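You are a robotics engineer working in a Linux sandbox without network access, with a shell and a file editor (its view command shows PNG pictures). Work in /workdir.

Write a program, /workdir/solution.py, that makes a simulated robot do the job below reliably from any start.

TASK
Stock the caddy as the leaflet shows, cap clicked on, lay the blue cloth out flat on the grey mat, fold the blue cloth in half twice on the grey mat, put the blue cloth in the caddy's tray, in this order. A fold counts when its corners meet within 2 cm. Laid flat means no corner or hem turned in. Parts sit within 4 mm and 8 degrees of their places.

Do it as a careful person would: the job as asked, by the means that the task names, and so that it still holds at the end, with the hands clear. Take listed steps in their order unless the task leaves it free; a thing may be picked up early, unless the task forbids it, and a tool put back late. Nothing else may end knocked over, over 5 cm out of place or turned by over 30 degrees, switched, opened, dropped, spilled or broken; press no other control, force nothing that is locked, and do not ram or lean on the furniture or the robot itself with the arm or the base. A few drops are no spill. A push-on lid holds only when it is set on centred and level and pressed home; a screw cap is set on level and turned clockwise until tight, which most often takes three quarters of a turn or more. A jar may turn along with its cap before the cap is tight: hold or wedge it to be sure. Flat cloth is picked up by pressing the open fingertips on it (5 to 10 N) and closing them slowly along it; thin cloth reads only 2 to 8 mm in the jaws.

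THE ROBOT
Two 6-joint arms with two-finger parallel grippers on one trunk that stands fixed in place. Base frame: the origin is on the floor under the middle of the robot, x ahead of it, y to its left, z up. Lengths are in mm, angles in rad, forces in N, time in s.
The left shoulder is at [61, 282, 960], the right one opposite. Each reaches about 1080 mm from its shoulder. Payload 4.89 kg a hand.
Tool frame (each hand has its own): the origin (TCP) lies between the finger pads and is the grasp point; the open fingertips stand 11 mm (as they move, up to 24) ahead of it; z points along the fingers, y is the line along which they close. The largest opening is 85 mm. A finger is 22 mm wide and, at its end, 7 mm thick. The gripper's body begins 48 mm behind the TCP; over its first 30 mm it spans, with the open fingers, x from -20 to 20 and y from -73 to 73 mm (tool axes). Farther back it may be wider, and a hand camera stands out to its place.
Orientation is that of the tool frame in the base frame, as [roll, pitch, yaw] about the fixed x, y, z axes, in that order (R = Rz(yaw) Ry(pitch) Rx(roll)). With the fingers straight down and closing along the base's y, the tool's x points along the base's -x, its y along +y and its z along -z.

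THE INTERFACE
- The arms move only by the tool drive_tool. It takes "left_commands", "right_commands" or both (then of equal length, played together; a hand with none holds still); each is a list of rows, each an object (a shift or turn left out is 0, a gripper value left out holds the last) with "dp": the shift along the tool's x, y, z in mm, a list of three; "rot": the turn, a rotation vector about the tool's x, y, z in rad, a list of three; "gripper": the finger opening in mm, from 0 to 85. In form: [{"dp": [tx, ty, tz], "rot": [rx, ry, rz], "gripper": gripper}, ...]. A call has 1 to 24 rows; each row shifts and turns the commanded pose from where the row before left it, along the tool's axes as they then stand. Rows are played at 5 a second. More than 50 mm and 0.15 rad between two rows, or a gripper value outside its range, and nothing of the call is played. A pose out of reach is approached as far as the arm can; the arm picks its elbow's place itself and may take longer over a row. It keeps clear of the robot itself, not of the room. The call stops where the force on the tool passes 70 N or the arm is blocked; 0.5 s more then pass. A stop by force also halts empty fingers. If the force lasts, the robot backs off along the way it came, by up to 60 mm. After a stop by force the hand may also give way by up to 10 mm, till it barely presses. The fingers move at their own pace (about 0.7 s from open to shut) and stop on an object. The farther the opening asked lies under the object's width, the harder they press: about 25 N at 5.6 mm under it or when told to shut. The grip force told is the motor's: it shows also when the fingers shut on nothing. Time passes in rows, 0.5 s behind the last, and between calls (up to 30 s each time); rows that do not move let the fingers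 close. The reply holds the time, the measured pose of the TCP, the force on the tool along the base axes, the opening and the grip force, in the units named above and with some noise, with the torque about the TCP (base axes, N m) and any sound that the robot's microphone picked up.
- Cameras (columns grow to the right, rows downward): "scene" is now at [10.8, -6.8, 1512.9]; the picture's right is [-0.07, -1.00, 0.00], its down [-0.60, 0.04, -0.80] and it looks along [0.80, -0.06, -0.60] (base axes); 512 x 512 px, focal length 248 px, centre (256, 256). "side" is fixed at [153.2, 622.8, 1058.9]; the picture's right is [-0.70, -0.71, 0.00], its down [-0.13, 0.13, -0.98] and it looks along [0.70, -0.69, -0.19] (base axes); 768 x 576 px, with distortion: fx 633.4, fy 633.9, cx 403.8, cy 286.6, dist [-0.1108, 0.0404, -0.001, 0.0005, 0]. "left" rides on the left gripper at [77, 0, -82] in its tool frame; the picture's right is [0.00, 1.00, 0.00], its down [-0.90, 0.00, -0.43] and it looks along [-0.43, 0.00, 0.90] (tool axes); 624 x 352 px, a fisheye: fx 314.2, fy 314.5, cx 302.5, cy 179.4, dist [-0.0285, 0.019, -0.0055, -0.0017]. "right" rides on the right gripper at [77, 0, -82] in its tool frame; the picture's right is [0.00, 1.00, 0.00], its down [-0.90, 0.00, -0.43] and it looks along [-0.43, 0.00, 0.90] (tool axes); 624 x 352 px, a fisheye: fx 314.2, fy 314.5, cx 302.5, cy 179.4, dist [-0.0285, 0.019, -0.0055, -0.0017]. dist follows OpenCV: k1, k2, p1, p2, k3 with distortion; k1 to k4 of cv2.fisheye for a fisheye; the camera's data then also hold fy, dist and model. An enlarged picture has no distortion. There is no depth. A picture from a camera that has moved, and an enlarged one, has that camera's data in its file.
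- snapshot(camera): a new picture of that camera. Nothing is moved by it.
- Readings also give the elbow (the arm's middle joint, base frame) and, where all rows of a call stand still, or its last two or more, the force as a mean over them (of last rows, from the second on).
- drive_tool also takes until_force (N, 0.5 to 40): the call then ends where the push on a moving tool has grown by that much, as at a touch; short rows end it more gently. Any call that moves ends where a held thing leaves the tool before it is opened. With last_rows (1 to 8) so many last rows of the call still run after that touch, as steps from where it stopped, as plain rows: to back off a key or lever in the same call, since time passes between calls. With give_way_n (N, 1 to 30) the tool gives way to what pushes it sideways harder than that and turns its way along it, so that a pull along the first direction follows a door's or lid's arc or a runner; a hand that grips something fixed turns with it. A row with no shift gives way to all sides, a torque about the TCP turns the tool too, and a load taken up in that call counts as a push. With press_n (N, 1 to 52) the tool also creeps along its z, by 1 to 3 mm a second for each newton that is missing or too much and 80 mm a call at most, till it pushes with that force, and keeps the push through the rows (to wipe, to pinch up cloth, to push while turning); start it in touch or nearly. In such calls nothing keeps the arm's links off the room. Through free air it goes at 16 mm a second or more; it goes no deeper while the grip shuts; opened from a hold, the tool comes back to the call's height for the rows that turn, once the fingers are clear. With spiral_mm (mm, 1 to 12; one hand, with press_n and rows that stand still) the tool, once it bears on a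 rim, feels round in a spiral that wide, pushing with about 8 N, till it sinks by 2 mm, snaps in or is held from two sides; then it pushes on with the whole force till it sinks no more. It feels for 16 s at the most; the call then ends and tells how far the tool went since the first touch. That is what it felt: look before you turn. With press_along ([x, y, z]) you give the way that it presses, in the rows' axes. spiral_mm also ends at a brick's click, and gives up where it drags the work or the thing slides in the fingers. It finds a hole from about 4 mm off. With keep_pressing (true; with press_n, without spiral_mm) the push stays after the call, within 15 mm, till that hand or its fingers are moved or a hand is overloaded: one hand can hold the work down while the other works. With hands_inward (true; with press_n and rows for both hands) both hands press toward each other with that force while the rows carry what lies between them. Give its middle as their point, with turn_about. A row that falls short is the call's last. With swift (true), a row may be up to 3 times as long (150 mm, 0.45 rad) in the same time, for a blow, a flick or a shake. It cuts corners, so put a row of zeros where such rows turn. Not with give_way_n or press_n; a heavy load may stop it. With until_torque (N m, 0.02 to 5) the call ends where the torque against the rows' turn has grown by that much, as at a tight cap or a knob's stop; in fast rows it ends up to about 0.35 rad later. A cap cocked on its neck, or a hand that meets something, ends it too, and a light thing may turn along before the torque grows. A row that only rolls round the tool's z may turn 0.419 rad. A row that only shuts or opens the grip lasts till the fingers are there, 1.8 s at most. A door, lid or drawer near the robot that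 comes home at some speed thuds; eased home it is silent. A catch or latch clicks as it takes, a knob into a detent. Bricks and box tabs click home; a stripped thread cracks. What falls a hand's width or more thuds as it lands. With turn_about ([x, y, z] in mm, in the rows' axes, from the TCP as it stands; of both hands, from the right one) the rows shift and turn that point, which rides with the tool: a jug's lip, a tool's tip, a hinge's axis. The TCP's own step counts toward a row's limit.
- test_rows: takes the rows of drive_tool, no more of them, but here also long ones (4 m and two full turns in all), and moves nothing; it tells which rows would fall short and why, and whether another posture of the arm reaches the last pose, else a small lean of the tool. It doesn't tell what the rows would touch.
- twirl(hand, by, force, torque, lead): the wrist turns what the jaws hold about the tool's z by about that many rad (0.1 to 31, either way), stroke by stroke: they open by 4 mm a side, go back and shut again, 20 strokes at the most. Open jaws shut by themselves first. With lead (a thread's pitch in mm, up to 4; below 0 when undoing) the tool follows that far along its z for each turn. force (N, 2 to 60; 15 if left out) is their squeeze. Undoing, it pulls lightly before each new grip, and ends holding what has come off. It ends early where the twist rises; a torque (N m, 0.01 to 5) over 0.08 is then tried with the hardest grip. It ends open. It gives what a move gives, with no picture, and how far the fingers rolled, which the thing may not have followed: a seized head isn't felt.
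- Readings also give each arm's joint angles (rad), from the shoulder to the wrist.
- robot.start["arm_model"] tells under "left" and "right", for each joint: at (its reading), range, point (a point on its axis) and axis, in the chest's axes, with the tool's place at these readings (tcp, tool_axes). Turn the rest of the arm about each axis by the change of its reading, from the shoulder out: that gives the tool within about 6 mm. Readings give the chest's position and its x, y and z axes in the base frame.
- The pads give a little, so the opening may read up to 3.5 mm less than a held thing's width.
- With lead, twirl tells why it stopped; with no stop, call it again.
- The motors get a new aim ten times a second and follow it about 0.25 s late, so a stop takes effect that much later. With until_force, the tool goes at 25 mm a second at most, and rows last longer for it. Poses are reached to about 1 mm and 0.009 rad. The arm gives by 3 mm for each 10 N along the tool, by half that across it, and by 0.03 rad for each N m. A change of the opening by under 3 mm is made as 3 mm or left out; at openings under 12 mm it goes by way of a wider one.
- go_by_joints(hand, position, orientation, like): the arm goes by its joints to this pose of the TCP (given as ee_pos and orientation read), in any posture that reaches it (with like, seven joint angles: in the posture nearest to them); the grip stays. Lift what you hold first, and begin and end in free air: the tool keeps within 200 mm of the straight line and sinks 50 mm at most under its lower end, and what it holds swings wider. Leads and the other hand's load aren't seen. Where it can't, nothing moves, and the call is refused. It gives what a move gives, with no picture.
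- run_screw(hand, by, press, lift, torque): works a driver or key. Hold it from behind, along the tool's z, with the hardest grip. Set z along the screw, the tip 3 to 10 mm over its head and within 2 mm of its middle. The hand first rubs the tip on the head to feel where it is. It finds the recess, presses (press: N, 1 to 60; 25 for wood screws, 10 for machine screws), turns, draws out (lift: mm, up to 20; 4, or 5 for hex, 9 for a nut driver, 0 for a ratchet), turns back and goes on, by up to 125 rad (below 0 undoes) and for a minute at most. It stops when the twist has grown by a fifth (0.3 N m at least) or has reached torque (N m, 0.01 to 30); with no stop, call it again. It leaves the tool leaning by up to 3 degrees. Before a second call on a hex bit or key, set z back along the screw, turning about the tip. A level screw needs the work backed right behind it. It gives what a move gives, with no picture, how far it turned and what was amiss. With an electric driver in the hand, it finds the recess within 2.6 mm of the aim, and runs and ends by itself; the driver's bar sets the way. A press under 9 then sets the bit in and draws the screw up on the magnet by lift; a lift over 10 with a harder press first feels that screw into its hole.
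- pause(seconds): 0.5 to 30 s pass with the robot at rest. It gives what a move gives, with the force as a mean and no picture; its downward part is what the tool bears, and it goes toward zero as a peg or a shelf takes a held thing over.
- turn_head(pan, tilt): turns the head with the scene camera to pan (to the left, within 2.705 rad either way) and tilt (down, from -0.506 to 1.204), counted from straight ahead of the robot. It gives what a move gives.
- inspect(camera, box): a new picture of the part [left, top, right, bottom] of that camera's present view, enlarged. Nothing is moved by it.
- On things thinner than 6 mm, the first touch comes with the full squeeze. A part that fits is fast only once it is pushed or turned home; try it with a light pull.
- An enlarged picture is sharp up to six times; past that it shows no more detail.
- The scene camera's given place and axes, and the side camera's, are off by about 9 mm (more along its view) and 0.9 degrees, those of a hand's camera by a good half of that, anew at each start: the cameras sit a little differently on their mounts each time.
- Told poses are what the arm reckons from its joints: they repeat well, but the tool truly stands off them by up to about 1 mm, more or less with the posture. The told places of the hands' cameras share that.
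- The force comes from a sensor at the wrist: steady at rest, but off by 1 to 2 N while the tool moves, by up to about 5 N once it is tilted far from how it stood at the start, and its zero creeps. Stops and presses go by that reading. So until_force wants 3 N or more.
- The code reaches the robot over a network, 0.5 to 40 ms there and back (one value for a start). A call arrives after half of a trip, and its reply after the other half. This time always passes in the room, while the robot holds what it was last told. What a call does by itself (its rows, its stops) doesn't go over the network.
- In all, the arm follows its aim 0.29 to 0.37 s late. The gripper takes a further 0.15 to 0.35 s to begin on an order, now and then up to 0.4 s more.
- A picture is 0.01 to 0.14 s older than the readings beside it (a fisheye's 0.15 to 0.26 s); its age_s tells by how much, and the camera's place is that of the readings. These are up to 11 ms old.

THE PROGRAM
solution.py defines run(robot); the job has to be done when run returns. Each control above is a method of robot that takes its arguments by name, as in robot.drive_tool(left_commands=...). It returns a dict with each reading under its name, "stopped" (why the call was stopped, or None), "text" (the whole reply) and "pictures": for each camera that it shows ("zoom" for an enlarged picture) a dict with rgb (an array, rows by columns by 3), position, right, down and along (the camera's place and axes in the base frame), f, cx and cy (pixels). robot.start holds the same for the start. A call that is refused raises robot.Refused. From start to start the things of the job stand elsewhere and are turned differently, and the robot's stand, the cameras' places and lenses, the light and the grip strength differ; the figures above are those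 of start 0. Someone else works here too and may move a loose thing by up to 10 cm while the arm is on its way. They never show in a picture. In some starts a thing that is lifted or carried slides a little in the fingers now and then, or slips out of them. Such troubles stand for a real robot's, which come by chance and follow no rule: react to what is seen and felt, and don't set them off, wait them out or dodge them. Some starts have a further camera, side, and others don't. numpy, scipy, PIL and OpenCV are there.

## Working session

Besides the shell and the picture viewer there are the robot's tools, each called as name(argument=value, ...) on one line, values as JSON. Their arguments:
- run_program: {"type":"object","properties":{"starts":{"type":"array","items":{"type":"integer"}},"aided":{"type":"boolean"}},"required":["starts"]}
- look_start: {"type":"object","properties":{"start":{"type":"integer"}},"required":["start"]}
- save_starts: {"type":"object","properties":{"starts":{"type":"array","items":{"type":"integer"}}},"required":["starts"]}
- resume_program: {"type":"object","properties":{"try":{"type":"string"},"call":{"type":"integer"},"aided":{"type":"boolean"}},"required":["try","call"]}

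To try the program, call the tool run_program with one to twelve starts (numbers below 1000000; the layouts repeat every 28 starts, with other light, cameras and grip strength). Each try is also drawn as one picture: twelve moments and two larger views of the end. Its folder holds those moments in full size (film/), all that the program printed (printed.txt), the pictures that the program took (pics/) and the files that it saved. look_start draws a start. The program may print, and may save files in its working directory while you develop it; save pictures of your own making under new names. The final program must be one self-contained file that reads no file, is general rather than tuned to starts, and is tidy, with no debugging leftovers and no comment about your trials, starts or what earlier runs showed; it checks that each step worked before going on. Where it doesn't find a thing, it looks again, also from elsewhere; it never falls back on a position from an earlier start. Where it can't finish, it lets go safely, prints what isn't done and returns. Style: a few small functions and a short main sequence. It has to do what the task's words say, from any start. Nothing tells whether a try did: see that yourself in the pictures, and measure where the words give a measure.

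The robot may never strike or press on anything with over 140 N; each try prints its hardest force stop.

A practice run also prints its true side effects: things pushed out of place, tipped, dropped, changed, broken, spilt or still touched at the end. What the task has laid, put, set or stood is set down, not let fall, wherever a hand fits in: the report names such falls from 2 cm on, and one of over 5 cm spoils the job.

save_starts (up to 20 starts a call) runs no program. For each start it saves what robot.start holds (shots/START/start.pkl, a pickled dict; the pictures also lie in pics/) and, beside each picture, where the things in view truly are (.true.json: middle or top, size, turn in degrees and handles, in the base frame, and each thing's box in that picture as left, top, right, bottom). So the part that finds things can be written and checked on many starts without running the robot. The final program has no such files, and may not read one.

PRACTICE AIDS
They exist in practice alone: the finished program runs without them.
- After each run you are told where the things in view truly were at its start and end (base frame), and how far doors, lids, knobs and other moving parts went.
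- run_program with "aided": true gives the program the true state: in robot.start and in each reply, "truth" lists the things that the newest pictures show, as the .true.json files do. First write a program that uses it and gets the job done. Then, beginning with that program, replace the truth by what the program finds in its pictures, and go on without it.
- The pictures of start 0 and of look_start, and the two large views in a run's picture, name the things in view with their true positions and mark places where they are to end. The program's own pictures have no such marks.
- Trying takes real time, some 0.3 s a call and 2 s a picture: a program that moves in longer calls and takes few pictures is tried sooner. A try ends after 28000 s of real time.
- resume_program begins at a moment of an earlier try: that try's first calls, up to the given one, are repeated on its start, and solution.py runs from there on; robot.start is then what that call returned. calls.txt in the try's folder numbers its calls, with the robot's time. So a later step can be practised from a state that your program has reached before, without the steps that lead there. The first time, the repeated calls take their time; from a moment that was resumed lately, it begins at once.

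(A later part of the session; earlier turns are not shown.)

View /workdir/view/a.png

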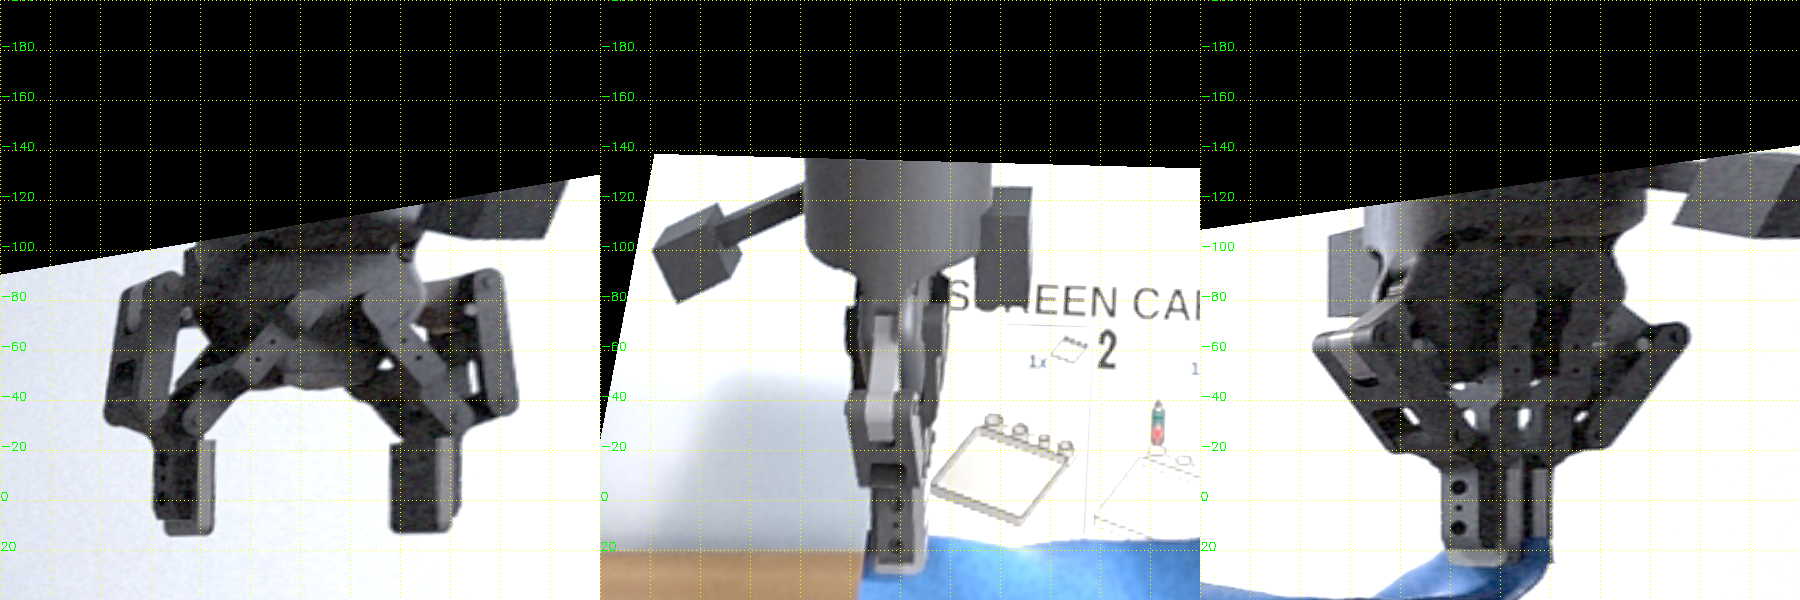

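View /workdir/view/b.png

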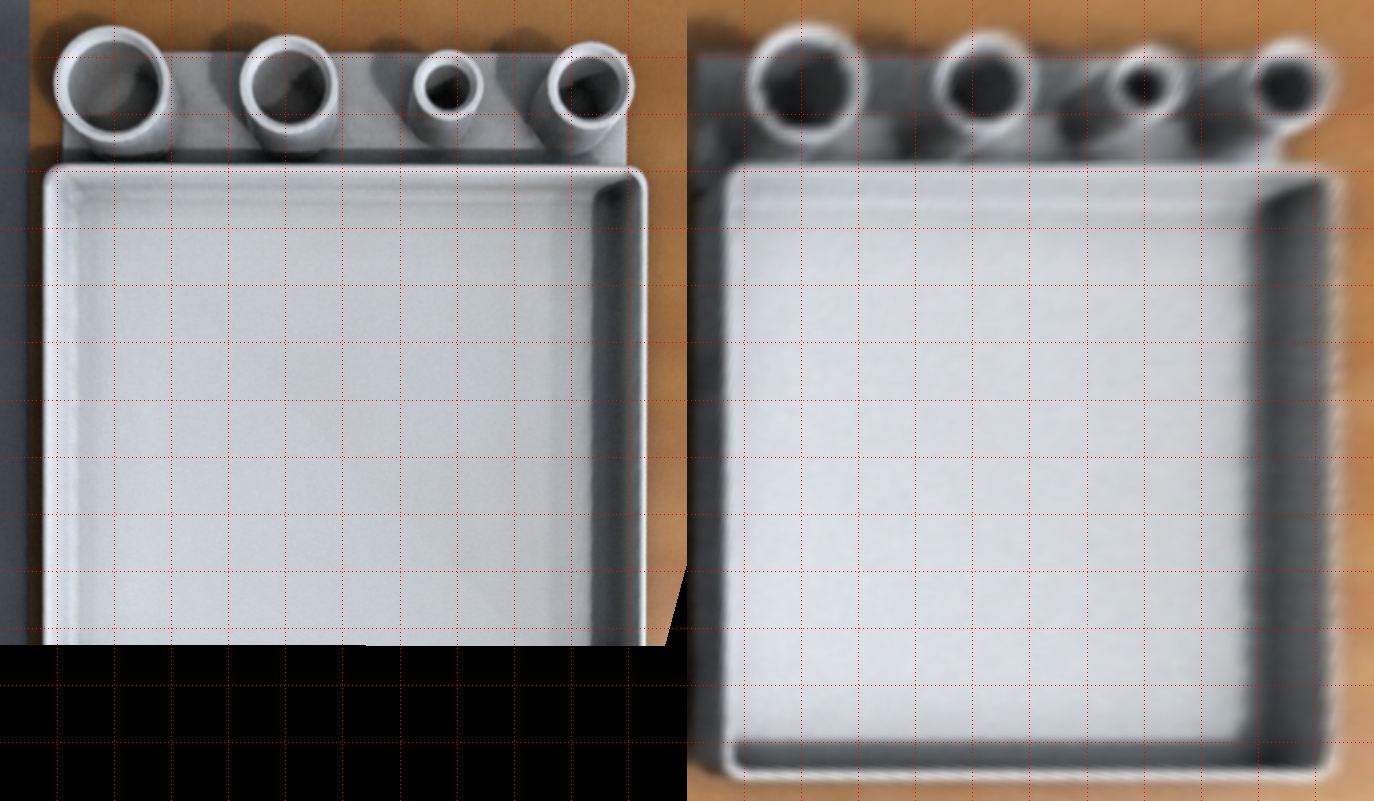

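```bash
cd /workdir; ls; ls src dev runs; cat src/00_head.py src/10_geometry.py src/30_calib.py
```

```text
dev
pics
runs
shots
solution.py
src
start0
view
dev:
base.py
mont.py
mounts010.pkl
off.py

runs:
003_start0
004_start0
005_start0
006_start0
007_start0
008_start0
009_start0
010_start0
010_start1
010_start10
010_start11
010_start17
010_start18
010_start20
010_start22
010_start3
010_start4
010_start6
010_start9

src:
00_head.py
10_geometry.py
30_calib.py
from collections import namedtuple

import cv2
import numpy as np
from scipy import ndimage
from scipy.optimize import least_squares
from scipy.spatial.transform import Rotation

MAT_SIDE = 400.0
# ---------------------------------------------------------------- geometry

UP = np.array([0.0, 0.0, 1.0])
Pose = namedtuple("Pose", "p R")
Place = namedtuple("Place", "centre angle")     # a point on the table and a heading


def unit(v):
    v = np.asarray(v, float)
    return v / np.linalg.norm(v, axis=-1, keepdims=True)


def heading(angle):
    return np.array([np.cos(angle), np.sin(angle), 0.0])


def angle_of(v):
    return float(np.arctan2(v[1], v[0]))


def wrap(angle, period=2 * np.pi):
    return (angle + period / 2) % period - period / 2


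def turn(vector):
    return Rotation.from_rotvec(vector).as_matrix()


def at_height(p, z):
    return np.array([p[0], p[1], z], float)


def placed(place, local):
    """Points given in a place's own frame, in the base frame."""
    return place.centre + np.asarray(local, float) @ turn(UP * place.angle).T


def facing_down(yaw, lean=0.0):
    """Tool axes with the fingers down. At yaw 0 they close along y and the camera looks ahead;
    lean swings the fingers about their closing line, away from the camera."""
    return turn(UP * yaw) @ turn([0, np.pi - lean, 0])


def tipped(R, angle, toward):
    """Tool axes R with the fingers swung toward a level direction."""
    return turn(angle * np.cross(toward, UP)) @ R


def grid(centre, half, step):
    """Level points round a centre; rows run along x, columns along y."""
    dx, dy = np.meshgrid(*(np.arange(-h, h + step / 2, step) for h in np.broadcast_to(half, 2)), indexing="ij")
    return centre + np.stack([dx, dy, 0 * dx], -1)


# ---------------------------------------------------------------- pictures

class View:
    """A picture and its camera, corrected by `mount` (shift and turn in the camera's own axes)."""

    def __init__(self, data, mount):
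        self.data = data
        self.rgb = np.asarray(data["rgb"], np.float32)
        self.told = Rotation.from_matrix(np.column_stack([data[k] for k in ("right", "down", "along")])).as_matrix()
        self.seat(mount)

    def seat(self, mount):
        self.position = np.asarray(self.data["position"], float) + self.told @ mount[:3]
        self.axes = self.told @ turn(mount[3:])

    def project(self, points):
        d = self.data
        x, y, z = np.moveaxis((np.asarray(points) - self.position) @ self.axes, -1, 0)
        if d.get("model") == "fisheye":
            r = np.hypot(x, y) + 1e-9
            a = np.minimum(np.arctan2(r, z), 1.6)
            scale = a * np.polyval([*d["dist"][::-1], 1.0], a * a) / r
        else:
            scale = 1 / np.maximum(z, 1e-3)
        return np.stack([d["cx"] + d["f"] * scale * x, d["cy"] + d.get("fy", d["f"]) * scale * y], -1) - 0.5

    def sample(self, points, image=None):
        """The picture's values at points in space; NaN outside it."""
        image = self.rgb if image is None else image
        uv = np.clip(self.project(points), -9, 9999).astype(np.float32)
        count = uv.size // 2
        flat = np.resize(uv.reshape(-1, 2), (-(-count // 1024), 1024, 2))
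        values = cv2.remap(image, flat, None, cv2.INTER_LINEAR, borderValue=(np.nan,) * 4)
        return values.reshape(-1, *image.shape[2:])[:count].reshape(uv.shape[:-1] + image.shape[2:])

    def onto(self, points, z):
        """Where the sight lines through points meet the level z."""
        rays = np.asarray(points) - self.position
        return self.position + rays * ((z - self.position[2]) / rays[..., 2])[..., None]

    def pixel_size(self, points):
        return np.linalg.norm(np.asarray(points) - self.position, axis=-1) / self.data["f"]


def largest(mask):
    count, labels, stats, _ = cv2.connectedComponentsWithStats(mask.astype(np.uint8), connectivity=4)
    return labels == 1 + np.argmax(stats[1:, cv2.CC_STAT_AREA]) if count > 1 else np.zeros_like(mask, bool)


def opened(mask, size):
    disc = cv2.getStructuringElement(cv2.MORPH_ELLIPSE, (size, size))
    return cv2.morphologyEx(mask.astype(np.uint8), cv2.MORPH_OPEN, disc) > 0
# ---------------------------------------------------------------- the mat, and the cameras' true seats

def warmth(rgb):
    """Above 0.2 on the wooden table, near or under 0 on grey, white and blue things."""
    return (rgb[..., 0] - rgb[..., 2]) / (rgb.sum(-1) + 12)


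def guess_mat(view):
    """The mat in the head's picture: the big dark grey square within the wooden top."""
    level = 750.0
    points = grid(np.array([900.0, 0.0, level]), (600, 900), 4)
    rgb = np.nan_to_num(view.sample(points))
    wood = opened(warmth(rgb) > 0.17, 3)
    table = largest(ndimage.binary_closing(wood, iterations=6))
    if not table.any():
        return None
    hull = cv2.convexHull(cv2.findNonZero(table.astype(np.uint8)))
    table = cv2.fillConvexPoly(np.zeros(table.shape, np.uint8), hull, 1) > 0
    grey = table & (abs(warmth(rgb)) < 0.14) & (rgb[..., 0] < np.median(rgb[wood, 0]))
    grey = largest(opened(grey, 11))
    if grey.sum() < 2000:
        return None
    corners = cv2.boxPoints(cv2.minAreaRect(points[grey][:, :2].astype(np.float32)))
    scale = MAT_SIDE / (np.sqrt(grey.sum()) * 4)
    if not 0.75 < scale < 1.35:
        return None
    centre = view.position + (at_height(corners.mean(0), level) - view.position) * scale
    return Place(centre, wrap(angle_of(corners[1] - corners[0]), np.pi / 2))


def mat_edges(view, mat, reach):
    """Points of the mat's edges in one view, as sight lines in the camera's axes, with their sides."""
    sides = np.repeat(np.arange(4), 38)
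    out = np.array([heading(mat.angle + k * np.pi / 2) for k in sides])
    along = np.tile(np.linspace(-0.46, 0.46, 38) * MAT_SIDE, 4)
    points = mat.centre + out * MAT_SIDE / 2 + np.cross(UP, out) * along[:, None]
    steps = np.arange(-reach - 6, reach + 6.1, 0.5)
    rgb = view.sample(points[:, None] + out[:, None] * steps[:, None])
    rays, found = [], []
    for k in np.flatnonzero(np.isfinite(rgb).all((1, 2))):
        red = rgb[k, :, 0] - rgb[k, :, 2]
        i = 12 + np.argmax(ndimage.gaussian_filter1d(red, 3, order=1)[12:-12])
        inner, outer = rgb[k, i - 12:i - 7].mean(0), rgb[k, i + 8:i + 13].mean(0)
        if abs(warmth(inner)) < 0.14 and warmth(outer) - warmth(inner) > 0.15 and inner.sum() > 0.3 * outer.sum():
            low, high = inner[0] - inner[2], outer[0] - outer[2]
            edge = steps[i] - 0.5 * np.sum((red[i - 8:i + 9] - low) / (high - low) - 0.5)
            rays.append(unit(points[k] + out[k] * edge - view.position) @ view.axes)
            found.append(sides[k])
    return np.reshape(rays, (-1, 3)), np.array(found, int)


def calibrate(views, mat, mat_doubt, mount_doubt):
    """Fits one camera's seat and the mat's place to its edges in several views.
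    Returns the mount, the mat and the number of edge points that fit."""
    prior = np.r_[np.zeros(6), mat.centre, mat.angle, 0.0]
    doubt = np.r_[np.repeat(mount_doubt, 3), mat_doubt, 0.3]

    def misfit(x, edges):
        errors = [3 * (x - prior) / doubt]
        for view, (rays, sides) in zip(views, edges):
            view.seat(x[:6])
            points = view.onto(view.position + rays @ view.axes.T, x[8])
            out = np.array([heading(x[9] + k * np.pi / 2) for k in range(4)])[sides]
            gap = np.sum((points - x[6:9]) * out, -1) - MAT_SIDE / 2
            errors.append((gap / view.pixel_size(points) - x[10]) / 0.5)
        return errors

    def robust(x, edges):
        first, *rest = misfit(x, edges)
        rest = np.concatenate(rest)
        return np.r_[first, np.sign(rest) * np.sqrt(softness ** 2 * np.log1p((rest / softness) ** 2))]

    x = prior.copy()
    for reach, softness in ((40, 12.0), (12, 4.0), (4, 1.5)):
        for view in views:
            view.seat(x[:6])
        edges = [mat_edges(view, Place(x[6:9], x[9]), reach) for view in views]
        x = least_squares(robust, x, x_scale=doubt, args=(edges,)).x
    return x[:6], Place(x[6:9], x[9]), int(np.sum(abs(np.concatenate(misfit(x, edges)[1:])) < 3))
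```

```bash
cd /workdir; cat dev/base.py dev/off.py dev/mont.py; cat /tmp/e1.py
```

```text
import numpy as np, cv2, pickle, time
from scipy.spatial.transform import Rotation as Rot

def down(yaw=0.0, lean=0.0):
    """Tool pointing down; yaw 0 closes along y; lean tips the fingers forward (about the closing axis)."""
    R0 = np.array([[-1., 0, 0], [0, 1, 0], [0, 0, -1]])
    return Rot.from_euler('z', yaw).as_matrix() @ R0 @ Rot.from_euler('y', lean).as_matrix()

class Bot:
    def __init__(s, robot):
        s.r = robot; s.last = robot.start; s.n = 0
        s.cmd = {h: s.pose(h) for h in ('left', 'right')}
    def pose(s, h):
        return np.array(s.last[h + '_ee_pos'], float), Rot.from_euler('xyz', s.last[h + '_orientation']).as_matrix()
    def rows(s, h, p, R, n):
        p0, R0 = s.pose(h)
        rv = Rot.from_matrix(R0.T @ R).as_rotvec() / n
        out = []; Rk = R0
        for k in range(n):
            out.append({'dp': (Rk.T @ (p - p0) / n).tolist(), 'rot': rv.tolist()})
            Rk = Rk @ Rot.from_rotvec(rv).as_matrix()
        return out
    def move(s, step=45, grip=None, **kw):
        tg = {h: kw.pop(h) for h in ('left', 'right') if h in kw}
        n = 1
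        for h, (p, R) in tg.items():
            p0, R0 = s.pose(h)
            n = max(n, int(np.ceil(np.linalg.norm(np.array(p) - p0) / step)), int(np.ceil(Rot.from_matrix(R0.T @ R).magnitude() / 0.14)))
        rows = {h + '_commands': s.rows(h, np.array(p, float), R, n) for h, (p, R) in tg.items()}
        if grip is not None:
            for v in rows.values(): v[0]['gripper'] = grip
        for i in range(0, n, 24):
            s.last = s.r.drive_tool(**{k: v[i:i + 24] for k, v in rows.items()}, **kw)
            if s.last['stopped']: print('stopped', s.last['stopped']); break
        return s.last

def project(p, P):
    v = np.asarray(P, float) - p['position']
    x, y, z = v @ p['right'], v @ p['down'], v @ p['along']
    if p.get('model') == 'fisheye':
        r = np.hypot(x, y) + 1e-9; th = np.arctan2(r, z); k = p['dist']
        d = th * (1 + k[0] * th**2 + k[1] * th**4 + k[2] * th**6 + k[3] * th**8) / r
        return np.stack([p['cx'] + p['f'] * d * x, p['cy'] + p['fy'] * d * y], -1)
    return np.stack([p['cx'] + p['f'] * x / z, p['cy'] + p['f'] * y / z], -1)

def zoom(b, cam, P, rad):
    if cam == 'scene' or cam == 'side':
        p = b.cams.get(cam) if hasattr(b, 'cams') else None
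        if p is None:
            if not hasattr(b, 'cams'): b.cams = {}
            p = b.cams[cam] = b.r.snapshot(camera=cam)['pictures'][cam]
    else:
        p = b.r.snapshot(camera=cam)['pictures'][cam]
    c = project(p, P); r = rad * p['f'] / np.linalg.norm(np.array(P) - p['position'])
    H, W = p['rgb'].shape[:2]
    box = [int(max(0, c[0] - r)), int(max(0, c[1] - r)), int(min(W, c[0] + r)), int(min(H, c[1] + r))]
    r = b.r.inspect(camera=cam, box=box)
    cloth(r)
    return r['pictures']['zoom']

def cloth(r):
    for t in r.get('truth', []) if isinstance(r.get('truth', []), list) else r['truth'].get('things', []):
        if t['name'] == 'blue cloth':
            print('   cloth', t['own_corners'], t['top_z'], t['lies_open']); return t

def st(b, h, tag=''):
    r = b.last
    print(tag, r['time_s'], h, r[h + '_ee_pos'], 'F', r[h + '_wrist_force'], 'w', r[h + '_gripper_width'], r[h + '_grasp_force'], r['stopped'], '|', r['text'].split('time_s')[0].strip())

def path(b, wp, step=25, grip=None, **kw):
    """wp: list of dicts hand->(p,R); one continuous motion."""
    hs = list(wp[0]); cur = {h: b.pose(h) for h in hs}; rows = {h: [] for h in hs}
    for w in wp:
        n = 1
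        for h in hs:
            n = max(n, int(np.ceil(np.linalg.norm(np.array(w[h][0]) - cur[h][0]) / w.get('step', step))), int(np.ceil(Rot.from_matrix(cur[h][1].T @ w[h][1]).magnitude() / 0.14)))
        for h in hs:
            p0, Rk = cur[h]; p, R = np.array(w[h][0], float), w[h][1]
            rv = Rot.from_matrix(Rk.T @ R).as_rotvec() / n
            for k in range(n):
                rows[h].append({'dp': (Rk.T @ (p - p0) / n).tolist(), 'rot': rv.tolist()})
                Rk = Rk @ Rot.from_rotvec(rv).as_matrix()
            cur[h] = (p, R)
    if grip is not None:
        for h in hs: rows[h][0]['gripper'] = grip
    for i in range(0, len(rows[hs[0]]), 24):
        b.last = b.r.drive_tool(**{h + '_commands': v[i:i + 24] for h, v in rows.items()}, **kw)
        note = b.last['text'].split('time_s')[0].strip()
        if note: print('NOTE', note)
        if b.last['stopped']: print('stopped', b.last['stopped']); break

def tip(w):
    return 11 + 13 * (1 - (w / 85.) ** 2.6)

def pinch(b, h, p, R, w=40, z0=740, f=6):
    p = np.array([p[0], p[1], z0]) - R[:, 2] * tip(w)
    b.move(**{h: (p + [0, 0, 30], R)}, grip=w)
    b.move(**{h: (p + [0, 0, 5], R)})
    b.last = b.r.drive_tool(**{h + '_commands': [{}] * 2}, press_n=f); st(b, h, 'press')
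    b.last = b.r.drive_tool(**{h + '_commands': [{'gripper': float(g)} for g in list(np.arange(w - 7, 0, -7)) + [0, 0]]}, press_n=f); st(b, h, 'close')

def stretch_of(h, p, R):
    """Distance from the shoulder to the first wrist joint (the arm is straight at 817)."""
    s = 1 if h == 'left' else -1
    W = np.array(p, float) - 242 * R[:, 2] - [60, 420 * s, 960]
    a = np.arctan2(W[1], W[0]) + s * np.arcsin(min(1, 127 / np.hypot(W[0], W[1])))
    n = np.array([-np.sin(a), np.cos(a), 0])
    e = np.cross(R[:, 2], n); e /= np.linalg.norm(e)
    J = W - 100 * e
    return np.linalg.norm(J - n * (J @ n))

def both(b, rows, **kw):
    b.last = b.r.drive_tool(**{h + '_commands': v for h, v in rows.items()}, **kw)
    note = b.last['text'].split('time_s')[0].strip()
    if note or b.last['stopped']: print('NOTE', note, b.last['stopped'])

def pinch2(b, tg, w=36, z0=740, f=6, dw=6):
    P = {h: (np.array([p[0], p[1], z0]) - R[:, 2] * tip(w), R) for h, (p, R) in tg.items()}
    path(b, [{h: (p + [0, 0, 40], R) for h, (p, R) in P.items()} | {}, {h: (p + [0, 0, 4], R) for h, (p, R) in P.items()}], step=40, grip=w)
    both(b, {h: [{}] * 2 for h in tg}, press_n=f)
    for h in tg: st(b, h, 'press')
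    both(b, {h: [{'gripper': float(g)} for g in list(np.arange(w - dw, 0, -dw)) + [0, 0]] for h in tg}, press_n=f)
    for h in tg: st(b, h, 'close')

def jaws(b, h):
    b.r.inspect(camera=h, box=[242, 170, 362, 290])

def truth(b):
    return np.array(cloth(b.r.snapshot(camera='scene'))['own_corners'])

def up(b, dz, hs=('left', 'right'), **kw):
    b.move(**{h: (b.pose(h)[0] + [0, 0, dz], b.pose(h)[1]) for h in hs}, **kw)

def unit(v): return np.array(v, float) / np.linalg.norm(v)

def tilt(R, ang, yaw=0):
    return Rot.from_rotvec(-ang * np.array([-np.sin(yaw), np.cos(yaw), 0])).as_matrix() @ R
import sys,glob,json,os,pickle,time
sys.path.insert(0,'/workdir/dev')
from mont import mont
from PIL import Image
for f in sorted(glob.glob('/workdir/src/*.py')): exec(compile(open(f).read(),f,'exec'))
def load(f):
    d=json.load(open(f[:-4]+'.json')); d['rgb']=np.array(Image.open(f).convert('RGB')); return d
def pics(run,cam): return [f for f in sorted(glob.glob(f'/workdir/runs/{run}/pics/*_{cam}.png')) if '/000_' not in f]
def true(s):
    th={}
    for f in glob.glob(f'/workdir/shots/{s%28}/pics/*.true.json'):
        for t in json.load(open(f))['things']: th[t['name']]=t
    return th
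np.set_printoptions(precision=2,suppress=True,linewidth=200)
Z=np.zeros(6)
import sys,numpy as np,cv2
from PIL import Image
def mont(files,out,cols=3,h=None,rot=False):
    ims=[]
    for f in files:
        im=np.array(Image.open(f).convert('RGB')) if isinstance(f,str) else f
        if h: im=cv2.resize(im,(int(im.shape[1]*h/im.shape[0]),h),interpolation=cv2.INTER_AREA if h<im.shape[0] else cv2.INTER_CUBIC)
        if rot: im=im[::-1,::-1]
        im=im.copy()
        if isinstance(f,str): cv2.putText(im,f.split('/')[-1][:-4],(3,14),0,0.5,(255,255,0),1)
        ims.append(im)
    H=max(i.shape[0] for i in ims);W=max(i.shape[1] for i in ims)
    rows=(len(ims)+cols-1)//cols
    o=np.zeros((rows*H,cols*W,3),np.uint8)
    for k,i in enumerate(ims): o[k//cols*H:k//cols*H+i.shape[0],k%cols*W:k%cols*W+i.shape[1]]=i
    Image.fromarray(o).save(out)
if __name__=='__main__':
    mont(sys.argv[4:],sys.argv[1],int(sys.argv[2]),int(sys.argv[3]) or None)
def run(robot):
    b = Bot(robot)
    t=time.time()
    b.move(left=([600,480,1100],down()), right=([600,-480,1100],down()))
    robot.turn_head(pan=-0.05,tilt=0.72)
    robot.snapshot(camera='scene')
    zoom(b,'scene',[825,-50,740],330)
    zoom(b,'scene',[880,280,760],200)
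    for h,s in (('right',-1),('left',1)):
        for p,R in (([760,-50,1040],down()),([780,-50+s*60,900],down(-s*np.pi/2)),([780,-50,1000],down(-s*2.6)),([720,-50,900],down(s*0.9,0.3))):
            b.move(**{h:(p,R)}); 
            e=b.pose(h); print(h,p,np.round(e[0]-p,1),np.round(Rot.from_matrix(e[1]@R.T).as_rotvec(),4),round(stretch_of(h,p,R)))
            r=robot.snapshot(camera=h)
            b.last=robot.pause(seconds=0.5)
            e=b.pose(h); print('   later',np.round(e[0]-p,1),np.round(Rot.from_matrix(e[1]@R.T).as_rotvec(),4))
            r=robot.snapshot(camera=h)
        if h=='right':
            b.move(right=([860,-372,980],down())); robot.snapshot(camera=h)
            b.move(right=([908,-345,850],down(np.pi/2))); robot.snapshot(camera=h)
            robot.inspect(camera=h,box=[200,20,410,230])
            b.move(right=([600,-480,1100],down()))
    b.move(left=([850,260,1000],down(0,-0.15))); robot.snapshot(camera='left'); robot.inspect(camera='left',box=[170,0,440,270])
    b.move(left=([900,380,980],down(-1.2,-0.1))); robot.snapshot(camera='left'); robot.inspect(camera='left',box=[170,0,440,270])
    print(time.time()-t)
```

View /workdir/start0/pics/000_scene.png

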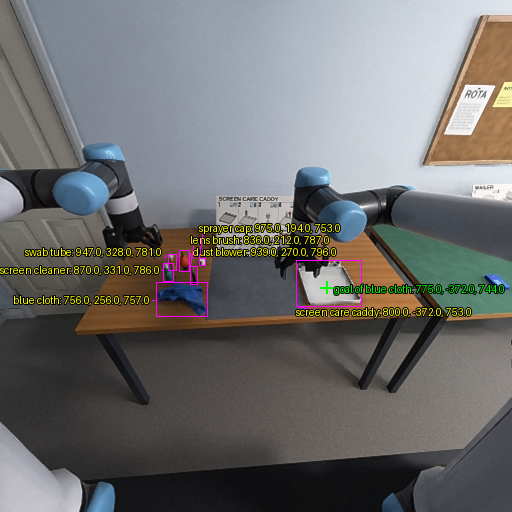

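```bash
cd /workdir; ls runs/010_start0/pics | grep png | tr '\n' ' '; cat runs/010_start0/calls.txt | cut -c1-150 | head -80; cat shots/0/pics/000_scene.true.json | python3 -m json.tool | tr -d ' \n' | cut -c1-3000
```

```text
000_left.png 000_right.png 000_scene.png 000_side.png 003_scene.png 004_scene.png 005_zoom.png 006_zoom.png 008_right.png 010_right.png 013_right.png 015_right.png 017_right.png 019_right.png 022_right.png 024_right.png 026_right.png 029_right.png 030_zoom.png 034_left.png 036_left.png 038_left.png 041_left.png 043_left.png 045_left.png 048_left.png 050_left.png 052_left.png 053_zoom.png 056_left.png 057_zoom.png 1 2.3 s drive_tool
2 3.4 s turn_head
3 3.4 s snapshot
4 3.4 s snapshot
5 3.4 s inspect
6 3.5 s inspect
7 7.2 s drive_tool
8 7.2 s snapshot
9 8.2 s pause
10 8.2 s snapshot
11 12.2 s drive_tool
12 12.2 s snapshot
13 13.2 s pause
14 13.2 s snapshot
15 15.5 s drive_tool
16 15.5 s snapshot
17 16.5 s pause
18 16.5 s snapshot
19 18.4 s drive_tool
20 18.4 s snapshot
21 19.4 s pause
22 19.4 s snapshot
23 20.3 s drive_tool
24 20.3 s snapshot
25 23.6 s drive_tool
26 23.6 s snapshot
27 23.6 s inspect
28 26.6 s drive_tool
29 30.8 s drive_tool
30 30.8 s snapshot
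31 31.8 s pause
32 31.8 s snapshot
33 35.7 s drive_tool
34 35.8 s snapshot
35 36.8 s pause
36 36.8 s snapshot
37 39.0 s drive_tool
38 39.1 s snapshot
39 40.1 s pause
40 40.1 s snapshot
41 42.1 s drive_tool
42 42.2 s snapshot
43 43.2 s pause
44 43.2 s snapshot
45 44.1 s drive_tool
46 44.1 s snapshot
47 44.1 s inspect
48 48.2 s drive_tool
49 48.2 s snapshot
50 48.2 s inspect
{"time_s":0.0,"things":[{"name":"screencleaner","centre":[870.0,331.0,786.0],"size":[30.0,30.0,93.0],"yaw":-112.0,"tilt":0,"foot_top_z":[740.0,833.0],"box":[163,263,173,281]},{"name":"dustblower","centre":[939.0,270.0,796.0],"size":[48.0,48.0,112.0],"yaw":-98.0,"tilt":0,"foot_top_z":[740.0,852.0],"box":[179,250,189,271]},{"name":"lensbrush","centre":[836.0,212.0,787.0],"size":[17.0,17.0,94.0],"yaw":-99.0,"tilt":0,"foot_top_z":[740.0,834.0],"box":[190,266,197,284]},{"name":"swabtube","centre":[947.0,328.0,781.0],"size":[21.0,21.0,82.0],"yaw":-90.0,"tilt":0,"foot_top_z":[740.0,822.0],"box":[168,254,176,270]},{"name":"sprayercap","centre":[975.0,194.0,753.0],"size":[25.0,25.0,26.0],"yaw":-81.0,"tilt":0,"foot_top_z":[740.0,766.0],"box":[199,258,205,265]},{"name":"bluecloth","centre":[756.0,256.0,757.0],"corners":[[779.0,172.0,755.0],[801.0,354.0,741.0],[746.0,356.0,755.0],[644.0,172.0,741.0]],"top_z":790.0,"own_corners":[[801.0,354.0,741.0],[755.0,279.0,741.0],[644.0,172.0,741.0],[820.0,243.0,741.0]],"lies_open":0.21,"box":[156,282,207,316]},{"name":"greymat","top":[825.0,-50.0,740.0],"size":[400.0,400.0],"yaw":-90.0},{"name":"caddy'stray","top":[775.0,-372.0,744.0],"size":[210.0,210.0],"yaw":-90.0},{"name":"screencarecaddy","centre":[800.0,-372.0,753.0],"size":[216.0,266.0,26.0],"yaw":-90.0,"tilt":0,"foot_top_z":[740.0,766.0],"box":[296,260,361,306]}]}
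```

```bash
cd /workdir; python3 dev/mont.py view/a.png 4 400 $(for s in 0 1 3 4 6 9 10 11 17 18 20 22; do echo runs/010_start$s/pics/006_zoom.png; done); python3 dev/mont.py view/b.png 4 400 $(for s in 0 1 3 4 6 9 10 11 17 18 20 22; do echo runs/010_start$s/pics/057_zoom.png; done)
```

```text
(no output)
```

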